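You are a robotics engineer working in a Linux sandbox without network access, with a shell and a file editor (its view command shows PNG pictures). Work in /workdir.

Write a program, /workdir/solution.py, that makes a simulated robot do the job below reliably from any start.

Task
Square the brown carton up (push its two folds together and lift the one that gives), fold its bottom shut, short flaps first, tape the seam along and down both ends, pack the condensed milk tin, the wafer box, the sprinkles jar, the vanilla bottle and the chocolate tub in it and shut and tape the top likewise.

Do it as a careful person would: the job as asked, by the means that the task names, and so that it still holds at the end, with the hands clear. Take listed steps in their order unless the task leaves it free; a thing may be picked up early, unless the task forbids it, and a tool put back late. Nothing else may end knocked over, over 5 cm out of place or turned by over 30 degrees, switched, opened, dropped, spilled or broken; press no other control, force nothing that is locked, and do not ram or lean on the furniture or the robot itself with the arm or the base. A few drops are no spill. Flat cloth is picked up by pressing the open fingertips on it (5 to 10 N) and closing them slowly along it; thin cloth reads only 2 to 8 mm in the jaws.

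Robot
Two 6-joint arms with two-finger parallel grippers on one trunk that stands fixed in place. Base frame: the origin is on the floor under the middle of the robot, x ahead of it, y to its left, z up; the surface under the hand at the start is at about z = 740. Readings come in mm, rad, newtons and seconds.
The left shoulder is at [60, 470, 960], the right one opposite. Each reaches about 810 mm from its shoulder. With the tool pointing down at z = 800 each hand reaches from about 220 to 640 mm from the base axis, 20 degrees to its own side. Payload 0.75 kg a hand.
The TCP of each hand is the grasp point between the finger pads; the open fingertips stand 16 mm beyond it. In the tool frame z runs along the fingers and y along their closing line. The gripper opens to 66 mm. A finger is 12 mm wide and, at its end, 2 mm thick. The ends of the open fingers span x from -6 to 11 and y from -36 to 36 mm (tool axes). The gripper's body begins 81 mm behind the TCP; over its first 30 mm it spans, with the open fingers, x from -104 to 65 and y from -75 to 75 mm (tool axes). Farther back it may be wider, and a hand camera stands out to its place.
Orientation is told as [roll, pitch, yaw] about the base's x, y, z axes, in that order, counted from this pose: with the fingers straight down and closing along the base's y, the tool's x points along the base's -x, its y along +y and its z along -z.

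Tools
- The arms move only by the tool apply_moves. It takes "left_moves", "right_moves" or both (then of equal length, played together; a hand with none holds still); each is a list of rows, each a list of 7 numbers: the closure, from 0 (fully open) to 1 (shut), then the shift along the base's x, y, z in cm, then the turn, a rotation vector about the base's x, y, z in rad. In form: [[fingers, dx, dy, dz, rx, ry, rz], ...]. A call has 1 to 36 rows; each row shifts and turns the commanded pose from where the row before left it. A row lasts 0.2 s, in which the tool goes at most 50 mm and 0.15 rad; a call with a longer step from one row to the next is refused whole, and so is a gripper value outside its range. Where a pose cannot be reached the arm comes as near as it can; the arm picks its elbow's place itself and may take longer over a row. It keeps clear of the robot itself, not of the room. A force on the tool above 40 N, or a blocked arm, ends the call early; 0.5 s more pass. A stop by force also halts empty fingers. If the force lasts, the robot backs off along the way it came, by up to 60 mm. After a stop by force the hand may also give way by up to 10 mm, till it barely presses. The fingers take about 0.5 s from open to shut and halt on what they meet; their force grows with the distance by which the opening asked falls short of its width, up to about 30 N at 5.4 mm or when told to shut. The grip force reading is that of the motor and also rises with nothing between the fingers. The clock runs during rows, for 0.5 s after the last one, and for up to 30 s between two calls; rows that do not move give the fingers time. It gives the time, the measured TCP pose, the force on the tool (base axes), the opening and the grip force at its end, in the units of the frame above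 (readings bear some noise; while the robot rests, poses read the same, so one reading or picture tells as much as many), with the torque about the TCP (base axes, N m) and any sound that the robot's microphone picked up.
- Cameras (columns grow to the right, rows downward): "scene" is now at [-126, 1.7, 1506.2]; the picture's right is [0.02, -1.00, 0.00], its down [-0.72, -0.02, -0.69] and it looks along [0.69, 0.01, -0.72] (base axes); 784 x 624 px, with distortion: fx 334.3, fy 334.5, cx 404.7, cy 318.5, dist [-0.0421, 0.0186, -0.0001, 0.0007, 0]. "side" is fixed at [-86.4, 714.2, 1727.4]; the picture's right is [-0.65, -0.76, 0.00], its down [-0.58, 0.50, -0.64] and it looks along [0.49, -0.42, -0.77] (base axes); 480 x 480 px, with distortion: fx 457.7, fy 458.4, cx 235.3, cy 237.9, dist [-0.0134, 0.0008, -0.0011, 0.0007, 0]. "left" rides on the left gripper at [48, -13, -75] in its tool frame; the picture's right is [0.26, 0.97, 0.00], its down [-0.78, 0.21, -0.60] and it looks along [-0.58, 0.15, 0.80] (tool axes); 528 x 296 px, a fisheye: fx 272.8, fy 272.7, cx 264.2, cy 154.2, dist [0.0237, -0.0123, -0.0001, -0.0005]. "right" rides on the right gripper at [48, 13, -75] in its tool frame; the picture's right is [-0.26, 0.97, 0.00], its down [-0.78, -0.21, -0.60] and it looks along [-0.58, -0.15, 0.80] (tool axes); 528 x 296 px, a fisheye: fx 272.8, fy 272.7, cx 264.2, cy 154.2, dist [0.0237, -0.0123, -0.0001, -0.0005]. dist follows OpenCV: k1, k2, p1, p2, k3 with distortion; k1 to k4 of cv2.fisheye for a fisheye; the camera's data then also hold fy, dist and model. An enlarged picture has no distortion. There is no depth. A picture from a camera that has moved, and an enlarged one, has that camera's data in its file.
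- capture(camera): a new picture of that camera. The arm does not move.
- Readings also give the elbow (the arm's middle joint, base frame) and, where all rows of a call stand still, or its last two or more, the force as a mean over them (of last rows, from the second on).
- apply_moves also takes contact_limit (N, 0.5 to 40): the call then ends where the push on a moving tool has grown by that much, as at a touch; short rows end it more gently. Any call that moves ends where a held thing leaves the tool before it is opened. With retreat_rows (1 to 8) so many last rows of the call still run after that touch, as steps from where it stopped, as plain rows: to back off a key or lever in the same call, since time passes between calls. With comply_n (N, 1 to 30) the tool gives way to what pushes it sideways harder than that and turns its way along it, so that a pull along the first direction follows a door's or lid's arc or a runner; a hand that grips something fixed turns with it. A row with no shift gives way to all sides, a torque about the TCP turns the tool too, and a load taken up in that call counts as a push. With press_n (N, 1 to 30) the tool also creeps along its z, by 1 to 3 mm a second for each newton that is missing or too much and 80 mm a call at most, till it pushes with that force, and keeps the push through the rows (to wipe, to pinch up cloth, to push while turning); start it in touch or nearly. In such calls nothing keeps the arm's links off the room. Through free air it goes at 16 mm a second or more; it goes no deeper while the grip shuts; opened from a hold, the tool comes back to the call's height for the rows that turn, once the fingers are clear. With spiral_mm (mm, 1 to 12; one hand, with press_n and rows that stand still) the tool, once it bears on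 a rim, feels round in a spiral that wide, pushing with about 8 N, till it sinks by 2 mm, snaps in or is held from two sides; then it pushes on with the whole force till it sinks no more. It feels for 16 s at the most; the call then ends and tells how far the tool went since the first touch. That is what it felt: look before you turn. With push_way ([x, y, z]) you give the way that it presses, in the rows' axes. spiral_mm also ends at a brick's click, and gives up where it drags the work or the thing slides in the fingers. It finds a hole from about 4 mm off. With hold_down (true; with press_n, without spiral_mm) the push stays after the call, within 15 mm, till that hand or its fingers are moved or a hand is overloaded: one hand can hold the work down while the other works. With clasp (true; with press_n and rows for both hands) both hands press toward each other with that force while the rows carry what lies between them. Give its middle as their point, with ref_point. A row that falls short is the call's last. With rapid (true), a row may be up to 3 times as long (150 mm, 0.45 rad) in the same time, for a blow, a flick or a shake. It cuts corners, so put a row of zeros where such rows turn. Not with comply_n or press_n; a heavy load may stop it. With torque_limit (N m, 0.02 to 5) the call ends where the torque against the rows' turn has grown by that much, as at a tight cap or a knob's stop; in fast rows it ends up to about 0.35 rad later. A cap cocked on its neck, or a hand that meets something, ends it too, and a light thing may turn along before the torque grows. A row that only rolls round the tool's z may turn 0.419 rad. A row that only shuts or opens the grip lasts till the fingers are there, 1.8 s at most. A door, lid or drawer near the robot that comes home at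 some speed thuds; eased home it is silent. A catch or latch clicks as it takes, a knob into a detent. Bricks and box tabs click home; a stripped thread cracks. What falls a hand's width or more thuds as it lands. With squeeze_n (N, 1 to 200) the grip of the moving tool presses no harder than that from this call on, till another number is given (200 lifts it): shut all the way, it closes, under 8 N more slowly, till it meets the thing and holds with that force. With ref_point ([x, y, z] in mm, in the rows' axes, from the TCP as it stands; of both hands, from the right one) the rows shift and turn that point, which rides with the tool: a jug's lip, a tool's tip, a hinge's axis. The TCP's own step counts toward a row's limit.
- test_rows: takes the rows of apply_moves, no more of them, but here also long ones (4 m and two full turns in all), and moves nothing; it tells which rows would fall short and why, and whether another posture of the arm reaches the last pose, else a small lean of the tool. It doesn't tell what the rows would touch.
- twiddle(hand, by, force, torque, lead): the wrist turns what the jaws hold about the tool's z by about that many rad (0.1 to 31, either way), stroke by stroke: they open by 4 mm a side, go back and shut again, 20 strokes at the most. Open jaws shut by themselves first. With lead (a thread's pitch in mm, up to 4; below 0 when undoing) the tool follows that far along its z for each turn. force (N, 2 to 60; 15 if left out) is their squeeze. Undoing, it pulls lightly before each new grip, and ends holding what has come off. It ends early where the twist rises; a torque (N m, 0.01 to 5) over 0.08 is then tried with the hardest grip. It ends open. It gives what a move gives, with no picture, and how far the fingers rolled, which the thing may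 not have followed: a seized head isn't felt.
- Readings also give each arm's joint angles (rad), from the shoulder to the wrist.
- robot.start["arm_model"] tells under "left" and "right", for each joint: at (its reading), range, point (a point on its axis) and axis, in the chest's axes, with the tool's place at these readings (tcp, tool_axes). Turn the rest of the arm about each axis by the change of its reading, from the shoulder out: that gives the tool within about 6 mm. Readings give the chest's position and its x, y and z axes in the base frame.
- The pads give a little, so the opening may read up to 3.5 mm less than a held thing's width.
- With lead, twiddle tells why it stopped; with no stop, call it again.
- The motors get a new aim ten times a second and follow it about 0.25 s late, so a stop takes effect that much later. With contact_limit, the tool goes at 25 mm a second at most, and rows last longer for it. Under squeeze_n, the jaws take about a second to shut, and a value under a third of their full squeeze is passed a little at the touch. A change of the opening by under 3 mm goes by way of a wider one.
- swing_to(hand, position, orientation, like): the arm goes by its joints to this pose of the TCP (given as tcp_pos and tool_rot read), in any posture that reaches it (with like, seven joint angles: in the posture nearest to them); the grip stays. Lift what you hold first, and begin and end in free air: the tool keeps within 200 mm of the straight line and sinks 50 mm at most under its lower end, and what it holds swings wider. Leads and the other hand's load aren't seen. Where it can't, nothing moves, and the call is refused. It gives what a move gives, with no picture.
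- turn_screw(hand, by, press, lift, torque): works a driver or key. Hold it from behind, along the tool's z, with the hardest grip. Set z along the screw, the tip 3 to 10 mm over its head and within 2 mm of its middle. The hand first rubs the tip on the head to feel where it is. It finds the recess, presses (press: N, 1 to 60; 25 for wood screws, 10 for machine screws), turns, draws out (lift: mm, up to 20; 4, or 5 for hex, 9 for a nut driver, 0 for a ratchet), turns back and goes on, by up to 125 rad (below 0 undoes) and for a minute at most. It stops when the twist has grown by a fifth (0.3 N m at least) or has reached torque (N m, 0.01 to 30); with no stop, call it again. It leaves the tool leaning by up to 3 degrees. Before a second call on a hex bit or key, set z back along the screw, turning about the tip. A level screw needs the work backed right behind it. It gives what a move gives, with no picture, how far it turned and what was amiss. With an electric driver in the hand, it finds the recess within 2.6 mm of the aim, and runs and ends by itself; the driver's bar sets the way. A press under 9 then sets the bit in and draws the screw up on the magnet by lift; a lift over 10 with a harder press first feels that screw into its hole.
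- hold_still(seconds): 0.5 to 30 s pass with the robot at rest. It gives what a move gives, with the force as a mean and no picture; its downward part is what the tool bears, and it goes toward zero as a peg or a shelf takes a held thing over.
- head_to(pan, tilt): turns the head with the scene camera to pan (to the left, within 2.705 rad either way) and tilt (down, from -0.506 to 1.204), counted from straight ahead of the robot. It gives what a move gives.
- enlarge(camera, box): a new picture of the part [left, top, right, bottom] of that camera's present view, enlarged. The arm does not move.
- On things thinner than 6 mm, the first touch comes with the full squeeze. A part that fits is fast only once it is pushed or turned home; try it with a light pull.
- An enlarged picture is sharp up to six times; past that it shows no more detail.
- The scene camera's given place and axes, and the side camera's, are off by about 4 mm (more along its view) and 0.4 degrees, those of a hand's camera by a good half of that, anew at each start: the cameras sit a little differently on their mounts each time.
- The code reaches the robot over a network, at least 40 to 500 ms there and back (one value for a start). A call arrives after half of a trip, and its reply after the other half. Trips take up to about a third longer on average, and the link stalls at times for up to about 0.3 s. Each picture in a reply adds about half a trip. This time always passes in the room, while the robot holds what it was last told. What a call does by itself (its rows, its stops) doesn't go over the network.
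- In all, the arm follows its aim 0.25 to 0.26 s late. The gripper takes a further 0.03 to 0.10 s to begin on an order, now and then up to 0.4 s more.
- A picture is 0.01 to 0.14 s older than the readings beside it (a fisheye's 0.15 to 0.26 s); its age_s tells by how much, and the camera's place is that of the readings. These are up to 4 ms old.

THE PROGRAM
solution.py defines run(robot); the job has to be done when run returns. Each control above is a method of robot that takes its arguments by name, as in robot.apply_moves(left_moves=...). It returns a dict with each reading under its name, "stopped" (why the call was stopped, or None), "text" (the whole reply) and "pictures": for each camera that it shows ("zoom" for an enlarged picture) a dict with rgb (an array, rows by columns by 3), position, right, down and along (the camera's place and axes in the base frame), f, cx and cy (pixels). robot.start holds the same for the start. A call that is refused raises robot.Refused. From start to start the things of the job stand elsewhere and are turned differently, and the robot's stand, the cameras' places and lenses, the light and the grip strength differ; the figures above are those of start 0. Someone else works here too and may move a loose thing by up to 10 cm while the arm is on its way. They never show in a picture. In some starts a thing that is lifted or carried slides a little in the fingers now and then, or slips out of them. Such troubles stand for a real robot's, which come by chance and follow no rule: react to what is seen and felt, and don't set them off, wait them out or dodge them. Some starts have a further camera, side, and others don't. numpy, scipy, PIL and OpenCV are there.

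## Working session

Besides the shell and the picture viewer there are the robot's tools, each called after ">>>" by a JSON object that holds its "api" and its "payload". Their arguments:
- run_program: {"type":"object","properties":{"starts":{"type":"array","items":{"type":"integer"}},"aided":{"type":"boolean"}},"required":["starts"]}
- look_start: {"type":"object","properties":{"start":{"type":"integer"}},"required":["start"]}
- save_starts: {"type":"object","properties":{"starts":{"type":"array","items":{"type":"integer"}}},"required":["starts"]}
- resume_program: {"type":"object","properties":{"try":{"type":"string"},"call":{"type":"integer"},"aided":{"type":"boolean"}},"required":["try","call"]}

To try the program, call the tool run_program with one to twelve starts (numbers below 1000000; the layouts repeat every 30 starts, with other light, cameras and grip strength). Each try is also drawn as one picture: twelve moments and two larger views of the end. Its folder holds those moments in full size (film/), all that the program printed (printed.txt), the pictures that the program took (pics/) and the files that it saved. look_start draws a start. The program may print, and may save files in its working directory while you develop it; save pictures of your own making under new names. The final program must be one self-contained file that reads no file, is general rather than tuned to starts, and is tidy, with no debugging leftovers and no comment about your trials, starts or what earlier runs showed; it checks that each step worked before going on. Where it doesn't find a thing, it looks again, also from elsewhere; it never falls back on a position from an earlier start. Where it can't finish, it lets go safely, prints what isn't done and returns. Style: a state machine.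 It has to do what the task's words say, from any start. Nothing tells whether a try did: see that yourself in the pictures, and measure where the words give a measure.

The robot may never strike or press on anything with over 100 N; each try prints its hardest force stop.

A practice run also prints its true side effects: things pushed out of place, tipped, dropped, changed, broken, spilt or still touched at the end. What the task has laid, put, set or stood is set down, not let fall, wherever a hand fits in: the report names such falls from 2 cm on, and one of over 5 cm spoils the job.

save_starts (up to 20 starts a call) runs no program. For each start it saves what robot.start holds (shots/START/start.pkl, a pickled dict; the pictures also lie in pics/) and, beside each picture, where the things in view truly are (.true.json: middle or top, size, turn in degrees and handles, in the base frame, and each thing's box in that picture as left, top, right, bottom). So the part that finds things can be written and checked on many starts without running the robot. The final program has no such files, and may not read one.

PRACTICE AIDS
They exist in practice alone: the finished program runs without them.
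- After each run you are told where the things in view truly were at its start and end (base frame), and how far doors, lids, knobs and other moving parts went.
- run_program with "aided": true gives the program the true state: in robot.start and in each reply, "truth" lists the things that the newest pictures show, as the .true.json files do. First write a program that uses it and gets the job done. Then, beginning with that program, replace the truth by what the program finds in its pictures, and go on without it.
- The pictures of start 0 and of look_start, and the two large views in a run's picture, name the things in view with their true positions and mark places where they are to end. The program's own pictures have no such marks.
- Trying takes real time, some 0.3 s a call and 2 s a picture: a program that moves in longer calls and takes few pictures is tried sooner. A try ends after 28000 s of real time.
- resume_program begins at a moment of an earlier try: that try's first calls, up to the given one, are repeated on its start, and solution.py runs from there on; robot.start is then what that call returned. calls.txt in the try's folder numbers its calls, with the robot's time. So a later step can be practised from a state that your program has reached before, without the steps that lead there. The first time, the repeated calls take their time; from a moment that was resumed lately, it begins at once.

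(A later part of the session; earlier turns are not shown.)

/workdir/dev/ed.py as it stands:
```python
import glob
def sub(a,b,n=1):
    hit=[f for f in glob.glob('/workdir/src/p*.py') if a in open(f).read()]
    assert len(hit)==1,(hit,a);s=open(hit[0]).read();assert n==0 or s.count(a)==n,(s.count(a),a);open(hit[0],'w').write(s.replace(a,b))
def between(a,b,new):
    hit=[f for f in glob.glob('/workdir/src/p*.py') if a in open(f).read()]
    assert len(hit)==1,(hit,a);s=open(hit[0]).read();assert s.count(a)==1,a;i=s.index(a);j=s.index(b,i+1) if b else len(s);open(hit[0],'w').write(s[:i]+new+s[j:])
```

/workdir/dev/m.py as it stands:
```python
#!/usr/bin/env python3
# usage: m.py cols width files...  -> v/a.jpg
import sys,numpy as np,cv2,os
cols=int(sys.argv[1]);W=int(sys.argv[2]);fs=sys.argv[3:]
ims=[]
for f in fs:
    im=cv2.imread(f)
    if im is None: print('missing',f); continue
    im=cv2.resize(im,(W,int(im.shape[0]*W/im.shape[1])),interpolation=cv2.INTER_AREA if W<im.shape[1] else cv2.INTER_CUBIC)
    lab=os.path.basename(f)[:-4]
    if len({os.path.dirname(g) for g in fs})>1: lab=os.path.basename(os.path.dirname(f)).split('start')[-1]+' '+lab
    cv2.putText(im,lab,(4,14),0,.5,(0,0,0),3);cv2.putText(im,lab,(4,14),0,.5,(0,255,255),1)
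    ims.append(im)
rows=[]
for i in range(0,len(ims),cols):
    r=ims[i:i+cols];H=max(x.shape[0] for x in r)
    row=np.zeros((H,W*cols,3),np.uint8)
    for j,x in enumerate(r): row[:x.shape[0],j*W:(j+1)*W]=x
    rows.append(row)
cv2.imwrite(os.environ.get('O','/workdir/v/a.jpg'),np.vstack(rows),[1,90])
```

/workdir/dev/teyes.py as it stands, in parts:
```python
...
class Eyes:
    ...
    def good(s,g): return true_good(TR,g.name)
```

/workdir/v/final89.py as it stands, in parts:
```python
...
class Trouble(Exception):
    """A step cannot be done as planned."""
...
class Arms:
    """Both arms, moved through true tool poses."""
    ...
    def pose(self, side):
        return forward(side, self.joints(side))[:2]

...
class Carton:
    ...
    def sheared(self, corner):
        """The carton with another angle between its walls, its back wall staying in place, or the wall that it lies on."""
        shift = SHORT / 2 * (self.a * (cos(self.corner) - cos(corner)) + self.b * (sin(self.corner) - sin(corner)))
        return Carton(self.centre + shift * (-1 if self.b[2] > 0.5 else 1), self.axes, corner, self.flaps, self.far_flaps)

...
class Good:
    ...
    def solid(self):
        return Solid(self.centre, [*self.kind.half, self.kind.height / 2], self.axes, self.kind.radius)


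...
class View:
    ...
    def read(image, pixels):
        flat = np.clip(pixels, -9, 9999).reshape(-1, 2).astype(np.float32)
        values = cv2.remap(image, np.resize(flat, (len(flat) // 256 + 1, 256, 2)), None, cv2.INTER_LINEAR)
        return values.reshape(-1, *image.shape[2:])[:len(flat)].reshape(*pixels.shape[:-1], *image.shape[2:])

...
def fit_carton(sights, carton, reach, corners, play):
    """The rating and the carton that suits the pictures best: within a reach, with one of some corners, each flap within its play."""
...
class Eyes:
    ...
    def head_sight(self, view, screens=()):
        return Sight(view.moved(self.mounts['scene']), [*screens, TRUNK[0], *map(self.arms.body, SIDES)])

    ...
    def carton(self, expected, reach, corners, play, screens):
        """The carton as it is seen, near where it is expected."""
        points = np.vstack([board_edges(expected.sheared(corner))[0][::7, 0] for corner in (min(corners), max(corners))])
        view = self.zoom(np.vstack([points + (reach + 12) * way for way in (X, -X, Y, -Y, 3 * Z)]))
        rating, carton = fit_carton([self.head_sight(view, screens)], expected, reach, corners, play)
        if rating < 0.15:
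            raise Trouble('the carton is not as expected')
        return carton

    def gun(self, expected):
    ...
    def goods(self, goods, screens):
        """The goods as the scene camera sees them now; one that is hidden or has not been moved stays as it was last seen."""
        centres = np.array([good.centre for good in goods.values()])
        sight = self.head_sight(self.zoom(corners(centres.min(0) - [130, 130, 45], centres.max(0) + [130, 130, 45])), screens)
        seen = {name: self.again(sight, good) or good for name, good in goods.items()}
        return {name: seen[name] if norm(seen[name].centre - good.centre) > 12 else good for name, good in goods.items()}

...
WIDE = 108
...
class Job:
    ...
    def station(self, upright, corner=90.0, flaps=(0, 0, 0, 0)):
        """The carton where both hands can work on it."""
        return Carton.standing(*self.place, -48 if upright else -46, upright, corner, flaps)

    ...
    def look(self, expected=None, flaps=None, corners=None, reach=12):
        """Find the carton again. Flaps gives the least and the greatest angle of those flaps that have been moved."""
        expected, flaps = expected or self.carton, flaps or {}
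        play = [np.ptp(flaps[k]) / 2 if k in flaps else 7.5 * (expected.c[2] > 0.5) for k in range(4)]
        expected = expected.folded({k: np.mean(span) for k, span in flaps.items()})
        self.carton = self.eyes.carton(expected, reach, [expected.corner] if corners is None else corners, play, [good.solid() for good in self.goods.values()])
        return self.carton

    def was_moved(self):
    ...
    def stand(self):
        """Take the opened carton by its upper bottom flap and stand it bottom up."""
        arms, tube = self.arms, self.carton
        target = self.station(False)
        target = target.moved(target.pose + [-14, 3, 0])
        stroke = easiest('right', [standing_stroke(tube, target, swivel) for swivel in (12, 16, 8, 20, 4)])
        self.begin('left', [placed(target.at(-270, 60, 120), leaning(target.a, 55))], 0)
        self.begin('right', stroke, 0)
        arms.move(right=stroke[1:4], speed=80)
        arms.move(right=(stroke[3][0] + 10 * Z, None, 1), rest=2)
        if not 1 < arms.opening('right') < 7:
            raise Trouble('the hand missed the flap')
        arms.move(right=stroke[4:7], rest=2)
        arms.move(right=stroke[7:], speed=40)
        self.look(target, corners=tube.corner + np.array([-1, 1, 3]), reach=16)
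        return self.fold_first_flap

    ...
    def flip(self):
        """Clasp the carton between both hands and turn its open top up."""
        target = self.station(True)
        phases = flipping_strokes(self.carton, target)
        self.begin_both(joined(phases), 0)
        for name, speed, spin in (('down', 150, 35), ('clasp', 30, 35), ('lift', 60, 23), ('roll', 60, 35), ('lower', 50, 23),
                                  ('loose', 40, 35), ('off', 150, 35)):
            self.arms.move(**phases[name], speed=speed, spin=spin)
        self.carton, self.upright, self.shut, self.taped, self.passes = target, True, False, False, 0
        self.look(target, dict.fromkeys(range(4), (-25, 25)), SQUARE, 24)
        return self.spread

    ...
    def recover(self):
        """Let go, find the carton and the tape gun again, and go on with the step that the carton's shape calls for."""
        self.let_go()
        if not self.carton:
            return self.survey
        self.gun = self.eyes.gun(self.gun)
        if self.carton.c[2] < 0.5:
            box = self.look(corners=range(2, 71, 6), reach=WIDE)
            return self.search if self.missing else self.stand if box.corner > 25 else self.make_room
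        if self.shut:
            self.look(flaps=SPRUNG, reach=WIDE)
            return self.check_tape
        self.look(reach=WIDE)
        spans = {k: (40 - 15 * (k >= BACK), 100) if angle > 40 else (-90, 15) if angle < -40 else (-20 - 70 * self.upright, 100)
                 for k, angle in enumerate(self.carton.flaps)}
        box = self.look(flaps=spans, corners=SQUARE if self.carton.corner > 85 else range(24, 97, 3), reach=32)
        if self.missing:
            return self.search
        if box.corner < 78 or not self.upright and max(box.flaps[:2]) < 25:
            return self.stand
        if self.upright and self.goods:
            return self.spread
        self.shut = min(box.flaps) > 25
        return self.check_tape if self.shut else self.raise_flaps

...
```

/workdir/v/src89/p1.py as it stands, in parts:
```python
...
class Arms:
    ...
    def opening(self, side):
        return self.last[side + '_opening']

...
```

```bash
cd /workdir; cat > /tmp/e.py <<'E'
exec(open('/workdir/dev/ed.py').read())
sub('''        """The carton as it is seen, near where it is expected."""''','''        """The rating and the carton as it is seen, near where it is expected."""''')
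sub('''        rating, carton = fit_carton([self.head_sight(view, screens)], expected, reach, corners, play)
        if rating < 0.15:
            raise Trouble('the carton is not as expected')
        return carton
''','''        return fit_carton([self.head_sight(view, screens)], expected, reach, corners, play)
''')
sub('''        self.carton = self.eyes.carton(expected, reach, [expected.corner] if corners is None else corners, play, [good.solid() for good in self.goods.values()])
        return self.carton
''','''        screens = [good.solid() for good in self.goods.values()]
        rating, seen = self.eyes.carton(expected, reach, [expected.corner] if corners is None else corners, play, screens)
        if rating < 0.15:
            raise Trouble('the carton is not as expected')
        self.carton = seen
        return seen

    def likeliest(self, guesses, reach):
        """The one of some ways for the carton to lie or stand that suits the picture best."""
        return max(guesses, key=lambda guess: self.eyes.carton(guess, reach, [guess.corner], 10 * (guess.flaps == 0), [])[0])
''')
sub('''        self.look(target, corners=tube.corner + np.array([-1, 1, 3]), reach=16)
''','''        if arms.opening('right') < 1:
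            raise Trouble('the carton has slipped from the hand')
        self.look(target, corners=tube.corner + np.array([-18, -15, -12, -1, 1, 3]), reach=16)
''')
sub('''        self.carton, self.upright, self.shut, self.taped, self.passes = target, True, False, False, 0
''','''        if self.likeliest([self.carton, target], 24) is not target:
            raise Trouble('the carton has not turned over')
        self.carton, self.upright, self.shut, self.taped, self.passes = target, True, False, False, 0
''')
sub('''        if self.carton.c[2] < 0.5:
            box = self.look(corners=range(2, 71, 6), reach=WIDE)
''','''        if 10 < self.carton.corner < 50 and not self.upright:
            lying = self.carton if self.carton.c[2] < 0.5 else self.flat_place
            self.carton = self.likeliest([lying.sheared(37), self.station(False).sheared(37)], WIDE)
        if self.carton.c[2] < 0.5:
            box = self.look(corners=range(2, 71, 6), reach=WIDE)
''')
E
python3 /tmp/e.py; grep -h "^[0-9]* stand" runs/08[68]_*/log.txt | awk '{print $2,$3,$4,$5,$6}' | grep -o "o[0-9]*$" | sort | uniq -c; cat src/p1.py | sed -n '/^class Arms/,$p'
```

```text
     32 o2
     22 o3
     54 o66
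class Arms:
    """Both arms, moved through true tool poses."""

    def __init__(self, robot):
        self.robot = robot
        self.last = robot.start
        self.heard = ''  #D
        self.arm = {side: Arm(side) for side in SIDES}
        for side in SIDES:
            self.adopt(side)

    def __getitem__(self, side):
        return self.arm[side]

    def joints(self, side):
        return np.delete(self.last[side + '_joint angles'], 2) + self[side].offset

    def pose(self, side):
        return forward(side, self.joints(side))[:2]

    def goal(self, side):
        return forward(side, self[side].q)[:2]

    def opening(self, side):
        return self.last[side + '_opening']

    def body(self, side):
        return body(side, self.joints(side), self.opening(side), self[side].held)

    def adopt(self, side):
        """Take the measured pose for the commanded one."""
        R = Rotation.from_euler('xyz', self.last[side + '_tool_rot']).as_matrix() @ TOOL_DOWN
        self[side].command, self[side].q = (np.array(self.last[side + '_tcp_pos'], float), R), self.joints(side)

    def swing(self, side, q):
        """Go to a posture by an absolute command, which the relative rows then count from; tells whether the robot did."""
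        arm, before = self[side], self[side].q
        p, R = arm.steer(q)
        rpy = Rotation.from_matrix(R @ TOOL_DOWN).as_euler('xyz')
        try:
            self.last = self.robot.swing_to(hand=side, position=p.tolist(), orientation=rpy.tolist(),
                                            like=np.insert(q - arm.offset, 2, 0).tolist())
        except self.robot.Refused:
            print('   refused', side, sys.exc_info()[1], np.degrees(before), np.degrees(q))  #D
            arm.q = before
            return False
        arm.command = p, R
        if self.last['stopped']:
            self.adopt(side)
            raise Trouble(self.last['stopped'])
        return True

    def settle(self):
        """Give both arms a known command that keeps them where they are."""
        for side in SIDES:
            self.adopt(side)
            with contextlib.suppress(Trouble):
                self.swing(side, np.clip(self[side].q, LOW + 0.05, HIGH - 0.05))

    def play(self, frames, rest=0, **options):
        """Run through frames, each a dict of (posture, closure) by side."""
        sides = list(frames[0])
        steps = [{s: (*self[s].command, self[s].grip) for s in sides}]
        for frame in frames:
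            old, new = steps[-1], {s: (*self[s].steer(q), grip) for s, (q, grip) in frame.items()}
            n = max(count(old[s], new[s], 49, 8.4) for s in sides)
            steps += [{s: (*blend(old[s], new[s], (k + 1) / n), new[s][2]) for s in sides} for k in range(n)]
        steps += [steps[-1]] * rest
        for first in range(1, len(steps), 36):
            rows = {s + '_moves': [self[s].row(*step[s]) for step in steps[first:first + 36]] for s in sides}
            self.last = self.robot.apply_moves(**rows, **options)
            lines = self.last['text'].split('\n')
            self.heard += ' '.join(line for line in lines if 'heard' in line)  #D
            why = self.last['stopped'] or next((line for line in lines if 'out of reach' in line), None)
            if why:
                print('   why', why[60:330])  #D
                raise Trouble(why)
        for s in sides:
            if np.abs(self.joints(s) - self[s].q).max() > 1:
                self[s].q = self.joints(s)

    def move(self, left=None, right=None, speed=150.0, spin=35.0, rest=0, **options):
        """Go straight through way points (position, axes[, closure]) of one hand or, in step, of both. None keeps a part as it is."""
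        paths = {s: w if isinstance(w, list) else [w] for s, w in zip(SIDES, (left, right)) if w is not None}
        frames = [{s: (self[s].q, self[s].grip) for s in paths}]
        for i in range(max(map(len, paths.values()))):
            legs = {}
            for s, path in paths.items():
                a, w = forward(s, frames[-1][s][0]), path[min(i, len(path) - 1)]
                b = a[0] if w[0] is None else np.asarray(w[0], float), a[1] if w[1] is None else w[1]
                legs[s] = a, b, w[2] if len(w) > 2 else frames[-1][s][1]
            n = max(count(a, b, 0.2 * speed, 0.2 * spin) for a, b, _ in legs.values())
            for k in range(1, n + 1):
                frames.append({s: (posture(s, *blend(a, b, k / n), frames[-1][s][0]), grip) for s, (a, b, grip) in legs.items()})
                for s in paths:
                    if frames[-1][s][0] is None or np.abs(frames[-1][s][0] - frames[-2][s][0]).max() > 2:
                        raise Trouble(f'the {s} hand cannot reach {np.round(legs[s][1][0])}')
        self.play(frames[1:], rest, **options)

    def shift(self, left=None, right=None, **options):
        self.move(**{s: (self.goal(s)[0] + by, None) for s, by in zip(SIDES, (left, right)) if by is not None}, **options)

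    def route(self, side, start, goal, solids, safe=22.0):
        """Postures between which the arm can go straight in joint space without touching anything."""
        held, nodes = self[side].held, []
        for q in (start, goal):
            p, R = forward(side, q)[:2]
            inward = unit((SHOULDER[side] - p) * LEVEL)
            aside = 60 * Z + 45 * heading(np.arange(0, 360, 60))
            for step in (50 * Z, 130 * Z + 30 * inward, -60 * R[:, 2], 100 * Z - 100 * R[:, 2], 150 * Z + 150 * inward, *aside):
                nodes.append(posture(side, p + step, R, q))
        spread = np.random.default_rng(0).uniform(-1, 1, (80, 6)) * [0.6, 0.5, 0.5, 0.4, 0.5, 0.5] - [0, 0.4, 0, 0, 0, 0]
        nodes += [q for q in np.linspace(start, goal, 80) + spread if abs(q[4]) > 0.4]
        nodes = np.array([start, goal] + [q for q in nodes if q is not None and margin(q) > 0.06])
        centres = body(side, nodes, 66, held).centres[:, ::4]
        length = norm(centres[:, None] - centres).max(-1) + 40 * norm(nodes[:, None] - nodes) + 30
        opening = max(self.opening(side), 66 * (1 - self[side].grip))

        def room(path):
            balls = body(side, path, opening, held)
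            return np.array([balls.clearance([solid]) for solid in solids]), balls.centres[:, ::4]

        def clear(path):
            have, where = room(path)
            allowed = [at_ends[:, k, None] - 2 + 0.1 * np.maximum(norm(where - centres[k]).max(-1) - 30, 0) for k in (0, 1)]
            return (have >= np.minimum(np.minimum(*allowed), safe)).all(0)

        at_ends = room(nodes[:2])[0]
        length[:, ~clear(nodes)] = np.inf
        checked = set()
        for _ in range(400):
            before = dijkstra(length, indices=0, return_predecessors=True)[1]
            if before[1] < 0:
                break
            way = [1]
            while way[0]:
                way.insert(0, before[way[0]])
            for i, j in zip(way, way[1:]):
                if (i, j) not in checked and not clear(glide(nodes[i], nodes[j], int(length[i, j] / 15))).all():
                    length[i, j] = length[j, i] = np.inf
                    break
                checked.add((i, j))
            else:
                return nodes[way]
        if safe > 3:
            return self.route(side, start, goal, solids, safe / 3)
        raise Blocked(f'the {side} arm finds no free way')

    def travel(self, side, goal, solids, grip=None, speed=260.0):
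        """Take one arm to a posture through free air; where the wrist passes through straight, it swings by its joints."""
        arm = self[side]
        way = self.route(side, arm.q, goal, TRUNK + list(solids) + [self.body(OTHER[side])])
        track = []
        for a, b in zip(way, way[1:]):
            n = max(count(forward(side, a), forward(side, b), 0.17 * speed, 7.4), int(np.abs(b - a).max() / 0.2) + 1)
            track += list(glide(a, b, n + 1)[1:])
        grip = arm.grip if grip is None else grip
        frames = [{side: (q, max(grip, arm.grip))} for q in track[:-1]] + [{side: (goal, grip)}]
        while frames:
            bends = np.array([frame[side][0][4] for frame in frames]) * np.sign(arm.q[4])
            if bends.min() >= 0:
                return self.play(frames)
            across = np.argmax(bends < 0)
            before = max(np.flatnonzero(bends[:across] > 0.2) + 1, default=0)
            after = across + min(np.flatnonzero(np.abs(bends[across:]) > 0.2), default=len(frames) - 1 - across)
            if before:
                self.play(frames[:before])
            if not self.swing(side, frames[after][side][0]):
                self.play(frames[before:after + 1])
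                if np.abs(self.joints(side) - frames[after][side][0]).max() > 0.5:
                    raise Trouble(f'the {side} wrist did not turn over')
            frames = frames[after:]
```

```bash
cd /workdir; dev/mk "SNAP=('stand','recover','fold_first_flap')@STOP=('check_tape',)@VERB=('stand','recover')"
```

```text
(no output)
```

>>> {"api": "run_program", "payload": {"starts": [145], "aided": true}}

```text
start 145: the program ran to its end; ended at 280 s after 160 calls; force stops 0; side effects: none; picture: runs/090_start145/film.png
truly, at the start (base frame, mm): brown carton middle [493.0, -50.0, 742.0], turned -79.0 degrees; condensed milk tin middle [440.0, 148.0, 773.0], turned -115.0 degrees; brown carton inside top [445.0, -60.0, 818.0], turned -79.0 degrees; wafer box middle [325.0, 127.0, 780.0], turned 40.0 degrees; sprinkles jar middle [526.0, 190.0, 777.0], turned 83.0 degrees; vanilla bottle middle [578.0, 126.0, 781.0], turned -131.0 degrees; chocolate tub middle [639.0, 236.0, 767.0], turned 42.0 degrees; brown carton left bottom flap middle [400.0, -43.0, 748.0], turned to 0.0 degrees (shut 90.0, open 0.0); brown carton front bottom flap middle [401.0, -68.0, 742.0], turned to 0.0 degrees (shut 90.0, open 0.0); brown carton back bottom flap middle [430.0, -215.0, 751.0], turned to 0.0 degrees (shut 90.0, open 0.0); brown carton left wall middle [489.0, -26.0, 748.0], turned to 2.0 degrees (shut 90.0, open 0.0); coil spring middle [423.0, 276.0, 762.0], turned -90.0 degrees; brown carton right bottom flap middle [439.0, -239.0, 744.0], turned to -0.0 degrees (shut 90.0, open 0.0); crank paddle middle [460.0, 356.0, 800.0], turned 0.0 degrees; avocado wedge middle [332.0, 306.0, 756.0], turned -84.0 degrees; brown carton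 back wall middle [522.0, -197.0, 751.0], turned to 178.0 degrees (shut 90.0, open 0.0)
truly, at the end (base frame, mm): brown carton middle [340.0, -181.0, 871.0], turned -47.0 degrees; condensed milk tin middle [454.0, 201.0, 773.0], turned -155.0 degrees; brown carton inside top [396.0, -129.0, 921.0], turned -47.0 degrees; wafer box middle [269.0, 137.0, 780.0], turned 71.0 degrees; sprinkles jar middle [526.0, 190.0, 777.0], turned 83.0 degrees; vanilla bottle middle [578.0, 126.0, 781.0], turned -131.0 degrees; chocolate tub middle [639.0, 236.0, 767.0], turned 42.0 degrees; brown carton front bottom flap middle [360.0, -162.0, 954.0], turned to 45.9 degrees (shut 90.0, open 0.0); brown carton back bottom flap middle [435.0, -102.0, 950.0], turned to 52.4 degrees (shut 90.0, open 0.0); brown carton left bottom flap middle [354.0, -86.0, 924.0], turned to 88.6 degrees (shut 90.0, open 0.0); brown carton back wall middle [457.0, -82.0, 871.0], turned to 92.6 degrees (shut 90.0, open 0.0); brown carton right bottom flap middle [443.0, -177.0, 924.0], turned to 88.8 degrees (shut 90.0, open 0.0); brown carton left wall middle [330.0, -56.0, 871.0], turned to 87.4 degrees (shut 90.0, open 0.0); brown carton right wall middle [467.0, -206.0, 871.0], turned to 87.4 degrees (shut 90.0, open 0.0); brown carton back top flap middle [457.0, -82.0, 778.0], turned to 0.6 degrees (shut 90.0, open 0.0); brown carton front top flap middle [340.0, -180.0, 778.0], turned to 1.5 degrees (shut 90.0, open 0.0)
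truly, parts that move: brown carton left bottom flap turns from 90 (shut) to 0 (open) degrees: 0 at the start, 0 to 100 on the way, 88.6 at the end; brown carton front bottom flap turns from 90 (shut) to 0 (open) degrees: 0 at the start, -3.7 to 90.4 on the way, 45.9 at the end; brown carton back bottom flap turns from 90 (shut) to 0 (open) degrees: 0 at the start, -10 to 90.6 on the way, 52.4 at the end; brown carton left wall turns from 90 (shut) to 0 (open) degrees: 2 at the start, 2 to 93.7 on the way, 87.4 at the end; brown carton right bottom flap turns from 90 (shut) to 0 (open) degrees: -0 at the start, -0.2 to 101 on the way, 88.8 at the end; brown carton back wall turns from 90 (shut) to 0 (open) degrees: 178 at the start, 86.3 to 178 on the way, 92.6 at the end; brown carton left top flap turns from 90 (shut) to 0 (open) degrees: 0 at the start, -0.4 to 0 on the way, -0.3 at the end; brown carton front top flap turns from 90 (shut) to 0 (open) degrees: 0 at the start, -0.3 to 3.7 on the way, 1.5 at the end
```

```bash
cd /workdir; ls runs | tail -1; cat runs/090*/printed.txt | cut -c1-200; grep -E "stand|square" runs/090*/log.txt | cut -c1-200; ls runs/088_start13[2-6]/m*stand*
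```

```text
090_start145
   survey miss [0 1 1 1 1 1]
0 survey t81 C[511 -120 746] y-80 th2 f[0 0 0 0]
   take left wafer box 0 [0.3 0.3]   held 0.33 [0.3 2.6]1 make_room t125 
   take left condensed milk tin 0 [ 0.6 -0.3]   held 0.25 [2.  2.3]2 make_room t148 
3 make_room t151 
4 slide t168 C[452 -106 746] y-90 th2 f[0 0 0 0]
5 slide t168 C[452 -106 746] y-90 th2 f[0 0 0 0]
   z 3.5440568291078307 7.102652192220944
   D 348.53406844038426
   D 336.3533946954582
6 square t192 C[448 -99 790] y-90 th37 f[1 0 0 0]
   look8 0.37 [2 1 0 0] [1 0 2 0] 
7 stand t210 C[370 -63 871] y-47 th37 f[1 0 2 0]
8 fold_first_flap t226 C[392 -129 871] y-44 th84 f[49 0 1 -4]
9 fold_second_flap t236 C[398 -130 871] y-47 th87 f[48 74 -1 -1]
10 fold_short_flaps t247 C[394 -133 871] y-47 th87 f[98 99 -1 -2]
11 fold_long_flaps t247 C[394 -133 871] y-47 th87 f[98 99 -1 -2]
12 crease_back_flap t259 C[393 -135 871] y-48 th87 f[100 100 30 -2]
   look15 0.41 [2 0 0 0] [0 0 20 -1] !
13 fold_long_flaps t280 C[399 -131 871] y-47 th87 f[89 89 52 46]
                                                                                                                                                                                                        
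172 square r:e[0 0 -1] o0 C[452 -106 746] y-90 th2 f[0 0 0 0]
174 square l:e[1 -2 -1] o0 C[452 -106 746] y-90 th2 f[0 0 0 0]
178 square l:e[2 2 1] o0 r:e[1 1 -2] o0 C[452 -106 746] y-90 th2 f[0 0 0 0]
181 square l:e[9 11 -1] o0 r:e[7 -15 -2] o0 C[458 -106 760] y-91 th13 f[0 0 0 0]
183 square l:e[6 6 0] o0 r:e[4 -5 0] o0 C[455 -87 793] y-90 th34 f[0 0 0 0] t2
187 square l:e[3 3 -1] o0 r:e[7 -8 1] o0 C[452 -84 822] y-91 th94 f[6 0 0 0]
189 square l:e[1 0 0] o0 r:e[2 -3 1] o0 C[449 -89 794] y-91 th42 f[1 0 0 0]
192 square l:e[1 -1 -1] o0 r:e[1 0 0] o0 C[448 -99 790] y-90 th37 f[1 0 0 0]
197 stand l:e[1 -2 -2] o66 C[448 -99 789] y-90 th37 f[0 0 0 0]
200 stand r:e[-1 0 -1] o66 C[448 -99 789] y-90 th37 f[1 0 0 0]
203 stand r:e[0 1 -1] o66 C[448 -99 789] y-90 th37 f[1 0 0 0]
204 stand r:e[1 2 0] o2 C[446 -94 794] y-91 th30 f[1 0 -10 0] t7
209 stand r:e[0 0 -3] o2 C[382 -58 892] y-46 th41 f[1 0 -2 0] t79
210 stand r:e[1 0 2] o2 C[370 -63 871] y-47 th37 f[1 0 2 0] t92
runs/088_start132/m08_stand_269.9.pkl
runs/088_start133/m06_stand_182.5.pkl
runs/088_start134/m08_stand_283.4.pkl
runs/088_start135/m08_stand_248.3.pkl
runs/088_start136/m08_stand_225.4.pkl
```

```bash
cd /workdir; cat > dev/inj_drop.py <<'E'
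_pl2=Arms.play;DID=[]
def _drop(A,frames,*a,**k):
    if CUR[0]=='stand' and not DID and 'right' in frames[0] and 1<A.opening('right')<7 and len(frames)>8:
        DID.append(1);n=int(len(frames)*FRAC)
        _pl2(A,frames[:n]+[{'right':(frames[n-1]['right'][0],.7)}]*3+[{'right':(frames[n-1]['right'][0],1)}]*2)
        frames=frames[n-1:]
    return _pl2(A,frames,*a,**k)
Arms.play=_drop
E
dev/mk "SNAP=('stand','recover','fold_first_flap')@STOP=('fold_short_flaps',)@VERB=('stand','recover')@FRAC=.8@inj_drop.py" 88_133 6
```

```text
088_start133 m06_stand_182.5.pkl ['99', '182.5', 's']
```

>>> {"api": "resume_program", "payload": {"try": "088_start133", "call": 100, "aided": true}}

```text
start 133: the program ran to its end; ended at 246 s after 35 calls; force stops 0; side effects: none; picture: runs/091_start133/film.png
truly, at the start (base frame, mm): brown carton middle [475.0, -46.0, 742.0], turned -77.0 degrees; condensed milk tin middle [343.0, 208.0, 773.0], turned 87.0 degrees; brown carton inside top [426.0, -57.0, 818.0], turned -77.0 degrees; wafer box middle [644.0, 111.0, 780.0], turned -169.0 degrees; sprinkles jar middle [451.0, 177.0, 777.0], turned -43.0 degrees; vanilla bottle middle [360.0, 104.0, 781.0], turned -21.0 degrees; chocolate tub middle [547.0, 205.0, 767.0], turned -168.0 degrees; brown carton left bottom flap middle [381.0, -41.0, 748.0], turned to 0.0 degrees (shut 90.0, open 0.0); brown carton front bottom flap middle [383.0, -67.0, 742.0], turned to 0.0 degrees (shut 90.0, open 0.0); brown carton back bottom flap middle [416.0, -213.0, 751.0], turned to 0.0 degrees (shut 90.0, open 0.0); brown carton left wall middle [469.0, -21.0, 748.0], turned to 2.0 degrees (shut 90.0, open 0.0); brown carton back wall middle [508.0, -192.0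, 751.0], turned to 178.0 degrees (shut 90.0, open 0.0); avocado wedge middle [332.0, 306.0, 756.0], turned -84.0 degrees; coil spring middle [423.0, 276.0, 762.0], turned -90.0 degrees; brown carton left top flap middle [557.0, -2.0, 748.0], turned to 0.0 degrees (shut 90.0, open 0.0); brown carton front top flap middle [566.0, -25.0, 742.0], turned to 0.0 degrees (shut 90.0, open 0.0)
truly, at the end (base frame, mm): brown carton middle [316.0, -13.0, 871.0], turned -45.0 degrees; condensed milk tin middle [343.0, 208.0, 773.0], turned 87.0 degrees; brown carton inside top [370.0, 40.0, 921.0], turned -45.0 degrees; wafer box middle [644.0, 111.0, 780.0], turned -169.0 degrees; sprinkles jar middle [451.0, 177.0, 777.0], turned -43.0 degrees; vanilla bottle middle [265.0, 117.0, 781.0], turned -24.0 degrees; chocolate tub middle [547.0, 205.0, 767.0], turned -168.0 degrees; push pop tube middle [319.0, -622.0, 777.0], turned -90.0 degrees; push pop lid middle [311.0, -536.0, 749.0], turned -90.0 degrees; avocado cube middle [332.0, 364.0, 756.0], turned -96.0 degrees; crank paddle middle [460.0, 356.0, 800.0], turned 0.0 degrees; push pop tube middle [401.0, -622.0, 777.0], turned -90.0 degrees; push pop lid middle [398.0, -536.0, 749.0], turned -90.0 degrees; avocado wedge middle [332.0, 306.0, 756.0], turned -84.0 degrees; blue tasting dish middle [332.0, 335.0, 744.0], turned -90.0 degrees; plunger middle [330.0, -741.0, 780.0], turned -90.0 degrees
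truly, parts that move: brown carton left bottom flap turns from 90 (shut) to 0 (open) degrees: 0 at the start, 0 to 24.5 on the way, 10.1 at the end; brown carton front bottom flap turns from 90 (shut) to 0 (open) degrees: 0 at the start, -23.1 to 0.1 on the way, -9.3 at the end; brown carton back bottom flap turns from 90 (shut) to 0 (open) degrees: 0 at the start, -9.7 to 2.5 on the way, -0.4 at the end; brown carton left wall turns from 90 (shut) to 0 (open) degrees: 2 at the start, 2 to 93.7 on the way, 31.8 at the end; brown carton back wall turns from 90 (shut) to 0 (open) degrees: 178 at the start, 86.3 to 178 on the way, 148.2 at the end; brown carton left top flap turns from 90 (shut) to 0 (open) degrees: 0 at the start, -13.5 to 0 on the way, -11.5 at the end; brown carton front top flap turns from 90 (shut) to 0 (open) degrees: 0 at the start, 0 to 16.5 on the way, 4.4 at the end; brown carton back top flap turns from 90 (shut) to 0 (open) degrees: 0 at the start, -0.9 to 0 on the way, -0.3 at the end
```

```bash
cd /workdir; R=$(ls -d runs/* | tail -1); echo $R; cat $R/printed.txt | cut -c1-200; python3 dev/m.py 3 500 $R/a0*.jpg
```

```text
runs/091_start133
   look0 0.24 [-13 -1 0 3] [4 1 3 2] !
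0 stand t204 C[389 -41 871] y-46 th17 f[1 -1 2 0] t5
   look1 0.10 [12 -4 -38 39] [3 6 8 23] !
   TROUBLE fold_first_flap the carton is not as expected
1 fold_first_flap t217 C[377 -79 869] y-9 th21 f[22 -1 -2 -21] t10
   look2 0.14 [77 -195 61 0] [0 0 0 0] !
   TROUBLE recover the carton is not as expected
2 recover t237 C[393 -10 871] y-88 th90 f[5 0 5 2]
   look3 0.13 [78 -195 62 0] [0 0 0 0] !
FAIL recover ast):
  File "solution.py", line 2573, in run
    try: state=state()
               ~~~~~^^
  File "solution.py", line 2394, in recover
    self.look(reach=WIDE)
    ~~~~~~~~~^^^^^^^^^^^^
  File "solution.py", line 1705, in look
    raise Trouble('the carton is not as expected')
<run_path>.Trouble: the carton is not as expected

                                                                                                                                                                                                        
```

View /workdir/v/a.jpg

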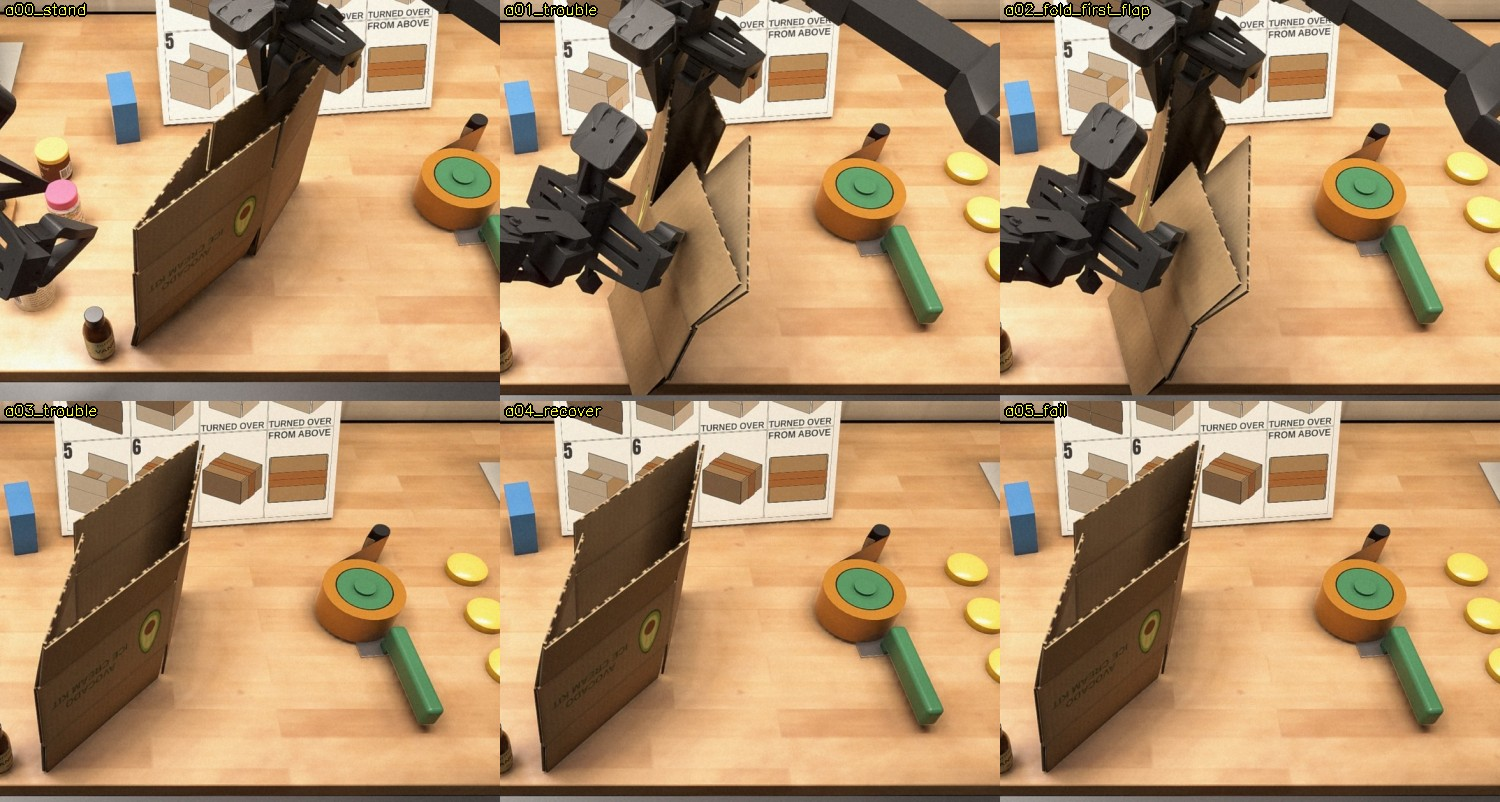

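```bash
cd /workdir; cat runs/091_start133/log.txt | cut -c1-160; python3 dev/m.py 2 760 runs/091_start133/a00*.jpg runs/089_start145/pics/148_zoom.png
```

```text
187 stand l:e[0 -2 -1] o66 C[444 -101 788] y-91 th36 f[1 0 0 0]
190 stand r:e[0 0 -1] o66 C[444 -101 788] y-91 th36 f[1 0 0 0]
193 stand r:e[-1 0 0] o66 C[444 -101 788] y-91 th36 f[1 0 0 0]
194 stand r:e[0 0 0] o3 C[444 -100 793] y-92 th33 f[1 0 -10 0] t5
200 stand r:e[2 1 0] o3 C[412 -46 878] y-61 th35 f[1 0 -5 0] t52
202 stand r:e[2 0 0] o3 C[385 -41 878] y-46 th31 f[1 0 -4 0] t76
204 stand r:e[8 -4 23] o3 C[389 -41 871] y-46 th17 f[1 -1 2 0] t87
208 fold_first_flap l:e[1 0 -1] o66 C[389 -42 871] y-46 th16 f[1 -1 2 0] t4
214 fold_first_flap l:e[-17 -17 57] o66 C[384 -90 871] y-6 th22 f[24 -1 -9 -23] t17
217 fold_first_flap l:e[-2 -6 40] o66 C[377 -79 869] y-9 th21 f[22 -1 -2 -21] t10
223 recover l:e[0 -1 0] o66 C[381 -54 875] y-43 th25 f[10 -1 -2 -9] t7
224 recover r:e[2 -1 0] o26 C[379 -42 874] y-45 th29 f[10 -1 -1 -9] t6
226 recover r:e[1 -1 -2] o26 C[394 -25 873] y-45 th32 f[10 -1 0 -9] t2
230 recover l:e[2 -1 -1] o66 C[390 -30 871] y-45 th32 f[10 -1 0 -9]
235 recover r:e[1 0 0] o26 C[393 -10 871] y-88 th90 f[5 0 5 2]
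```

View /workdir/v/a.jpg

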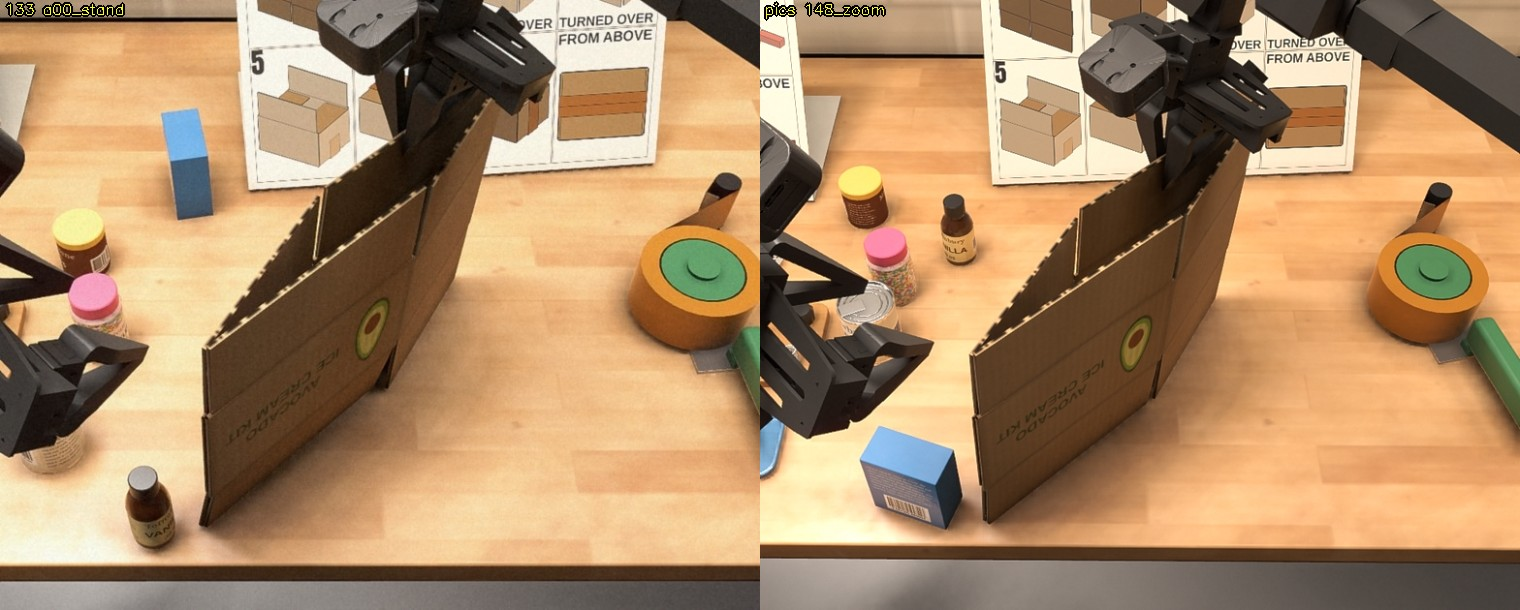

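```bash
cd /workdir; for f in runs/08[2-8]_*/log.txt; do grep " stand r" $f | tail -1 | awk '{printf "%s ", $5}'; done; echo; cat > /tmp/e.py <<'E'
exec(open('/workdir/dev/ed.py').read())
sub('''        if arms.opening('right') < 1:
            raise Trouble('the carton has slipped from the hand')
        self.look(target, corners=tube.corner + np.array([-18, -15, -12, -1, 1, 3]), reach=16)
''','''        if arms.opening('right') < 1 or arms.pose('right')[0][2] > stroke[-1][0][2] + 9:
            raise Trouble('the carton has slid in the fingers')
        self.look(target, corners=tube.corner + np.array([-1, 1, 3]), reach=16)
''')
sub('''        if 10 < self.carton.corner < 50 and not self.upright:
            lying = self.carton if self.carton.c[2] < 0.5 else self.flat_place
            self.carton = self.likeliest([lying.sheared(37), self.station(False).sheared(37)], WIDE)
''','''        if not self.creased and self.carton.corner > 10:
            self.carton = self.likeliest([self.carton, self.flat_place.sheared(35), self.station(False).sheared(35)], WIDE)
''')
E
python3 /tmp/e.py; dev/mk "SNAP=('stand','recover','fold_first_flap')@STOP=('fold_short_flaps',)@VERB=('stand','recover')@FRAC=.8@inj_drop.py" 88_133 6
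```

```text
5] 2] 5] 5] 4] 4] 5] 6] 4] 3] 4] 4] 2] 5] 5] 7] 2] 5] 
088_start133 m06_stand_182.5.pkl ['99', '182.5', 's']
```

>>> {"api": "resume_program", "payload": {"try": "088_start133", "call": 100, "aided": true}}

```text
start 133: the program ran to its end; ended at 271 s after 56 calls; force stops 0; side effects: none; picture: runs/092_start133/film.png
truly, at the start (base frame, mm): brown carton middle [475.0, -46.0, 742.0], turned -77.0 degrees; condensed milk tin middle [343.0, 208.0, 773.0], turned 87.0 degrees; brown carton inside top [426.0, -57.0, 818.0], turned -77.0 degrees; wafer box middle [644.0, 111.0, 780.0], turned -169.0 degrees; sprinkles jar middle [451.0, 177.0, 777.0], turned -43.0 degrees; vanilla bottle middle [360.0, 104.0, 781.0], turned -21.0 degrees; chocolate tub middle [547.0, 205.0, 767.0], turned -168.0 degrees; brown carton left bottom flap middle [381.0, -41.0, 748.0], turned to 0.0 degrees (shut 90.0, open 0.0); brown carton front bottom flap middle [383.0, -67.0, 742.0], turned to 0.0 degrees (shut 90.0, open 0.0); brown carton back bottom flap middle [416.0, -213.0, 751.0], turned to 0.0 degrees (shut 90.0, open 0.0); brown carton left wall middle [469.0, -21.0, 748.0], turned to 2.0 degrees (shut 90.0, open 0.0); brown carton back wall middle [508.0, -192.0, 751.0], turned to 178.0 degrees (shut 90.0, open 0.0); avocado wedge middle [332.0, 306.0, 756.0], turned -84.0 degrees; coil spring middle [423.0, 276.0, 762.0], turned -90.0 degrees; brown carton left top flap middle [557.0, -2.0, 748.0], turned to 0.0 degrees (shut 90.0, open 0.0); brown carton front top flap middle [566.0, -25.0, 742.0], turned to 0.0 degrees (shut 90.0, open 0.0)
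truly, at the end (base frame, mm): brown carton middle [331.0, 1.0, 871.0], turned -48.0 degrees; condensed milk tin middle [343.0, 208.0, 773.0], turned 87.0 degrees; brown carton inside top [387.0, 53.0, 921.0], turned -48.0 degrees; wafer box middle [644.0, 111.0, 780.0], turned -169.0 degrees; sprinkles jar middle [451.0, 177.0, 777.0], turned -43.0 degrees; vanilla bottle middle [265.0, 117.0, 781.0], turned -24.0 degrees; chocolate tub middle [547.0, 205.0, 767.0], turned -168.0 degrees; brown carton left bottom flap middle [338.0, 58.0, 961.0], turned to 0.9 degrees (shut 90.0, open 0.0); brown carton front bottom flap middle [331.0, 1.0, 965.0], turned to 0.1 degrees (shut 90.0, open 0.0); brown carton left wall middle [338.0, 58.0, 871.0], turned to 32.3 degrees (shut 90.0, open 0.0); brown carton left top flap middle [338.0, 59.0, 782.0], turned to -1.3 degrees (shut 90.0, open 0.0); brown carton back bottom flap middle [477.0, -37.0, 965.0], turned to 1.4 degrees (shut 90.0, open 0.0); brown carton front top flap middle [331.0, 2.0, 778.0], turned to 1.5 degrees (shut 90.0, open 0.0); push pop tube middle [319.0, -622.0, 777.0], turned -90.0 degrees; push pop lid middle [311.0, -536.0, 749.0], turned -90.0 degrees; brown carton right bottom flap middle [470.0, -95.0, 961.0], turned to -1.3 degrees (shut 90.0, open 0.0)
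truly, parts that move: brown carton left bottom flap turns from 90 (shut) to 0 (open) degrees: 0 at the start, 0 to 1.3 on the way, 0.9 at the end; brown carton front bottom flap turns from 90 (shut) to 0 (open) degrees: 0 at the start, 0 to 0.1 on the way, 0.1 at the end; brown carton back bottom flap turns from 90 (shut) to 0 (open) degrees: 0 at the start, -9.7 to 3.9 on the way, 1.4 at the end; brown carton left wall turns from 90 (shut) to 0 (open) degrees: 2 at the start, 2 to 36.5 on the way, 32.3 at the end; brown carton back wall turns from 90 (shut) to 0 (open) degrees: 178 at the start, 143.5 to 178 on the way, 147.7 at the end; brown carton left top flap turns from 90 (shut) to 0 (open) degrees: 0 at the start, -1.3 to 0 on the way, -1.3 at the end; brown carton front top flap turns from 90 (shut) to 0 (open) degrees: 0 at the start, 0 to 1.5 on the way, 1.5 at the end; brown carton right bottom flap turns from 90 (shut) to 0 (open) degrees: -0 at the start, -2.6 to -0 on the way, -1.3 at the end
```

```bash
cd /workdir; R=$(ls -d runs/* | tail -1); echo $R; cat $R/printed.txt | cut -c1-200; cut -c1-130 $R/log.txt
```

```text
runs/092_start133
   TROUBLE stand the carton has slid in the fingers
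0 stand t203 C[386 -44 871] y-45 th18 f[1 -2 4 0] t90
   look0 0.09 [15 -36 -6 0] [0 0 0 0] !
   look1 0.09 [16 -31 -7 0] [0 0 0 0] !
   look2 0.32 [0 1 1 0] [0 0 0 0] 
   look3 0.31 [-3 2 1 0] [0 0 0 0] 
   look4 0.28 [1 2 1 0] [0 0 0 0] 
1 recover t220 C[406 -10 871] y-49 th39 f[2 -12 12 0]
   TROUBLE stand the right arm cannot follow its stroke
2 stand t232 C[404 -18 871] y-48 th32 f[1 -1 1 0]
   look5 0.30 [-1 3 1 0] [0 0 0 0] 
   look6 0.09 [12 -33 -5 0] [0 0 0 0] !
   look7 0.32 [0 1 1 0] [0 0 0 0] 
   look8 0.32 [0 1 1 0] [0 0 0 0] 
   look9 0.29 [1 2 1 0] [0 0 0 0] 
3 recover t240 C[406 -10 871] y-49 th39 f[2 -12 12 0]
   TROUBLE stand the right arm cannot follow its stroke
4 stand t251 C[404 -18 871] y-48 th32 f[1 -1 1 0]
   look10 0.29 [1 2 1 0] [0 0 0 0] 
   look11 0.09 [17 -34 -7 0] [0 0 0 0] !
   look12 0.32 [0 1 1 0] [0 0 0 0] 
   look13 0.31 [-3 2 1 0] [0 0 0 0] 
   look14 0.28 [1 2 1 0] [0 0 0 0] 
5 recover t259 C[406 -10 871] y-49 th39 f[2 -12 12 0]
FAIL stand , in run
    try: state=state()
               ~~~~~^^
  File "solution.py", line 1856, in stand
    self.begin('right', stroke, 0)
    ~~~~~~~~~~^^^^^^^^^^^^^^^^^^^^
  File "solution.py", line 1677, in begin
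    raise Trouble(f'the {side} arm cannot follow its stroke')
<run_path>.Trouble: the right arm cannot follow its stroke

                                                                                                                                                                                                        
187 stand l:e[0 -2 -1] o66 C[444 -101 789] y-91 th36 f[0 0 0 0]
190 stand r:e[1 -1 -1] o66 C[444 -101 788] y-91 th36 f[1 0 0 0]
192 stand r:e[-1 -1 -1] o66 C[444 -101 788] y-91 th36 f[1 0 0 0]
194 stand r:e[0 1 0] o3 C[444 -99 793] y-92 th33 f[1 0 -10 0] t5
199 stand r:e[1 0 -1] o3 C[411 -47 877] y-61 th35 f[1 0 -5 0] t53
201 stand r:e[1 0 -1] o3 C[383 -44 878] y-45 th32 f[1 0 -3 0] t78
203 stand r:e[7 -3 22] o3 C[386 -44 871] y-45 th18 f[1 -2 4 0] t90
208 recover r:e[2 0 2] o26 C[389 -33 876] y-48 th30 f[1 -1 2 0] t84
209 recover r:e[1 0 -2] o26 C[413 -10 875] y-48 th32 f[1 -1 1 0] t97
213 recover l:e[1 -2 -1] o66 C[404 -18 871] y-48 th32 f[1 -1 1 0] t92
218 recover r:e[1 -1 0] o26 C[362 -68 878] y-73 th38 f[0 0 0 0] t35
232 stand l:e[1 0 -1] o66 C[404 -18 871] y-48 th32 f[1 -1 1 0]
238 recover l:e[1 0 0] o66 C[406 -10 871] y-49 th39 f[2 -12 12 0]
251 stand l:e[0 0 -1] o66 C[404 -18 871] y-48 th32 f[1 -1 1 0]
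257 recover l:e[0 0 0] o66 C[406 -10 871] y-49 th39 f[2 -12 12 0]
271 stand l:e[1 0 -1] o66 C[404 -18 871] y-48 th32 f[1 -1 1 0]
```

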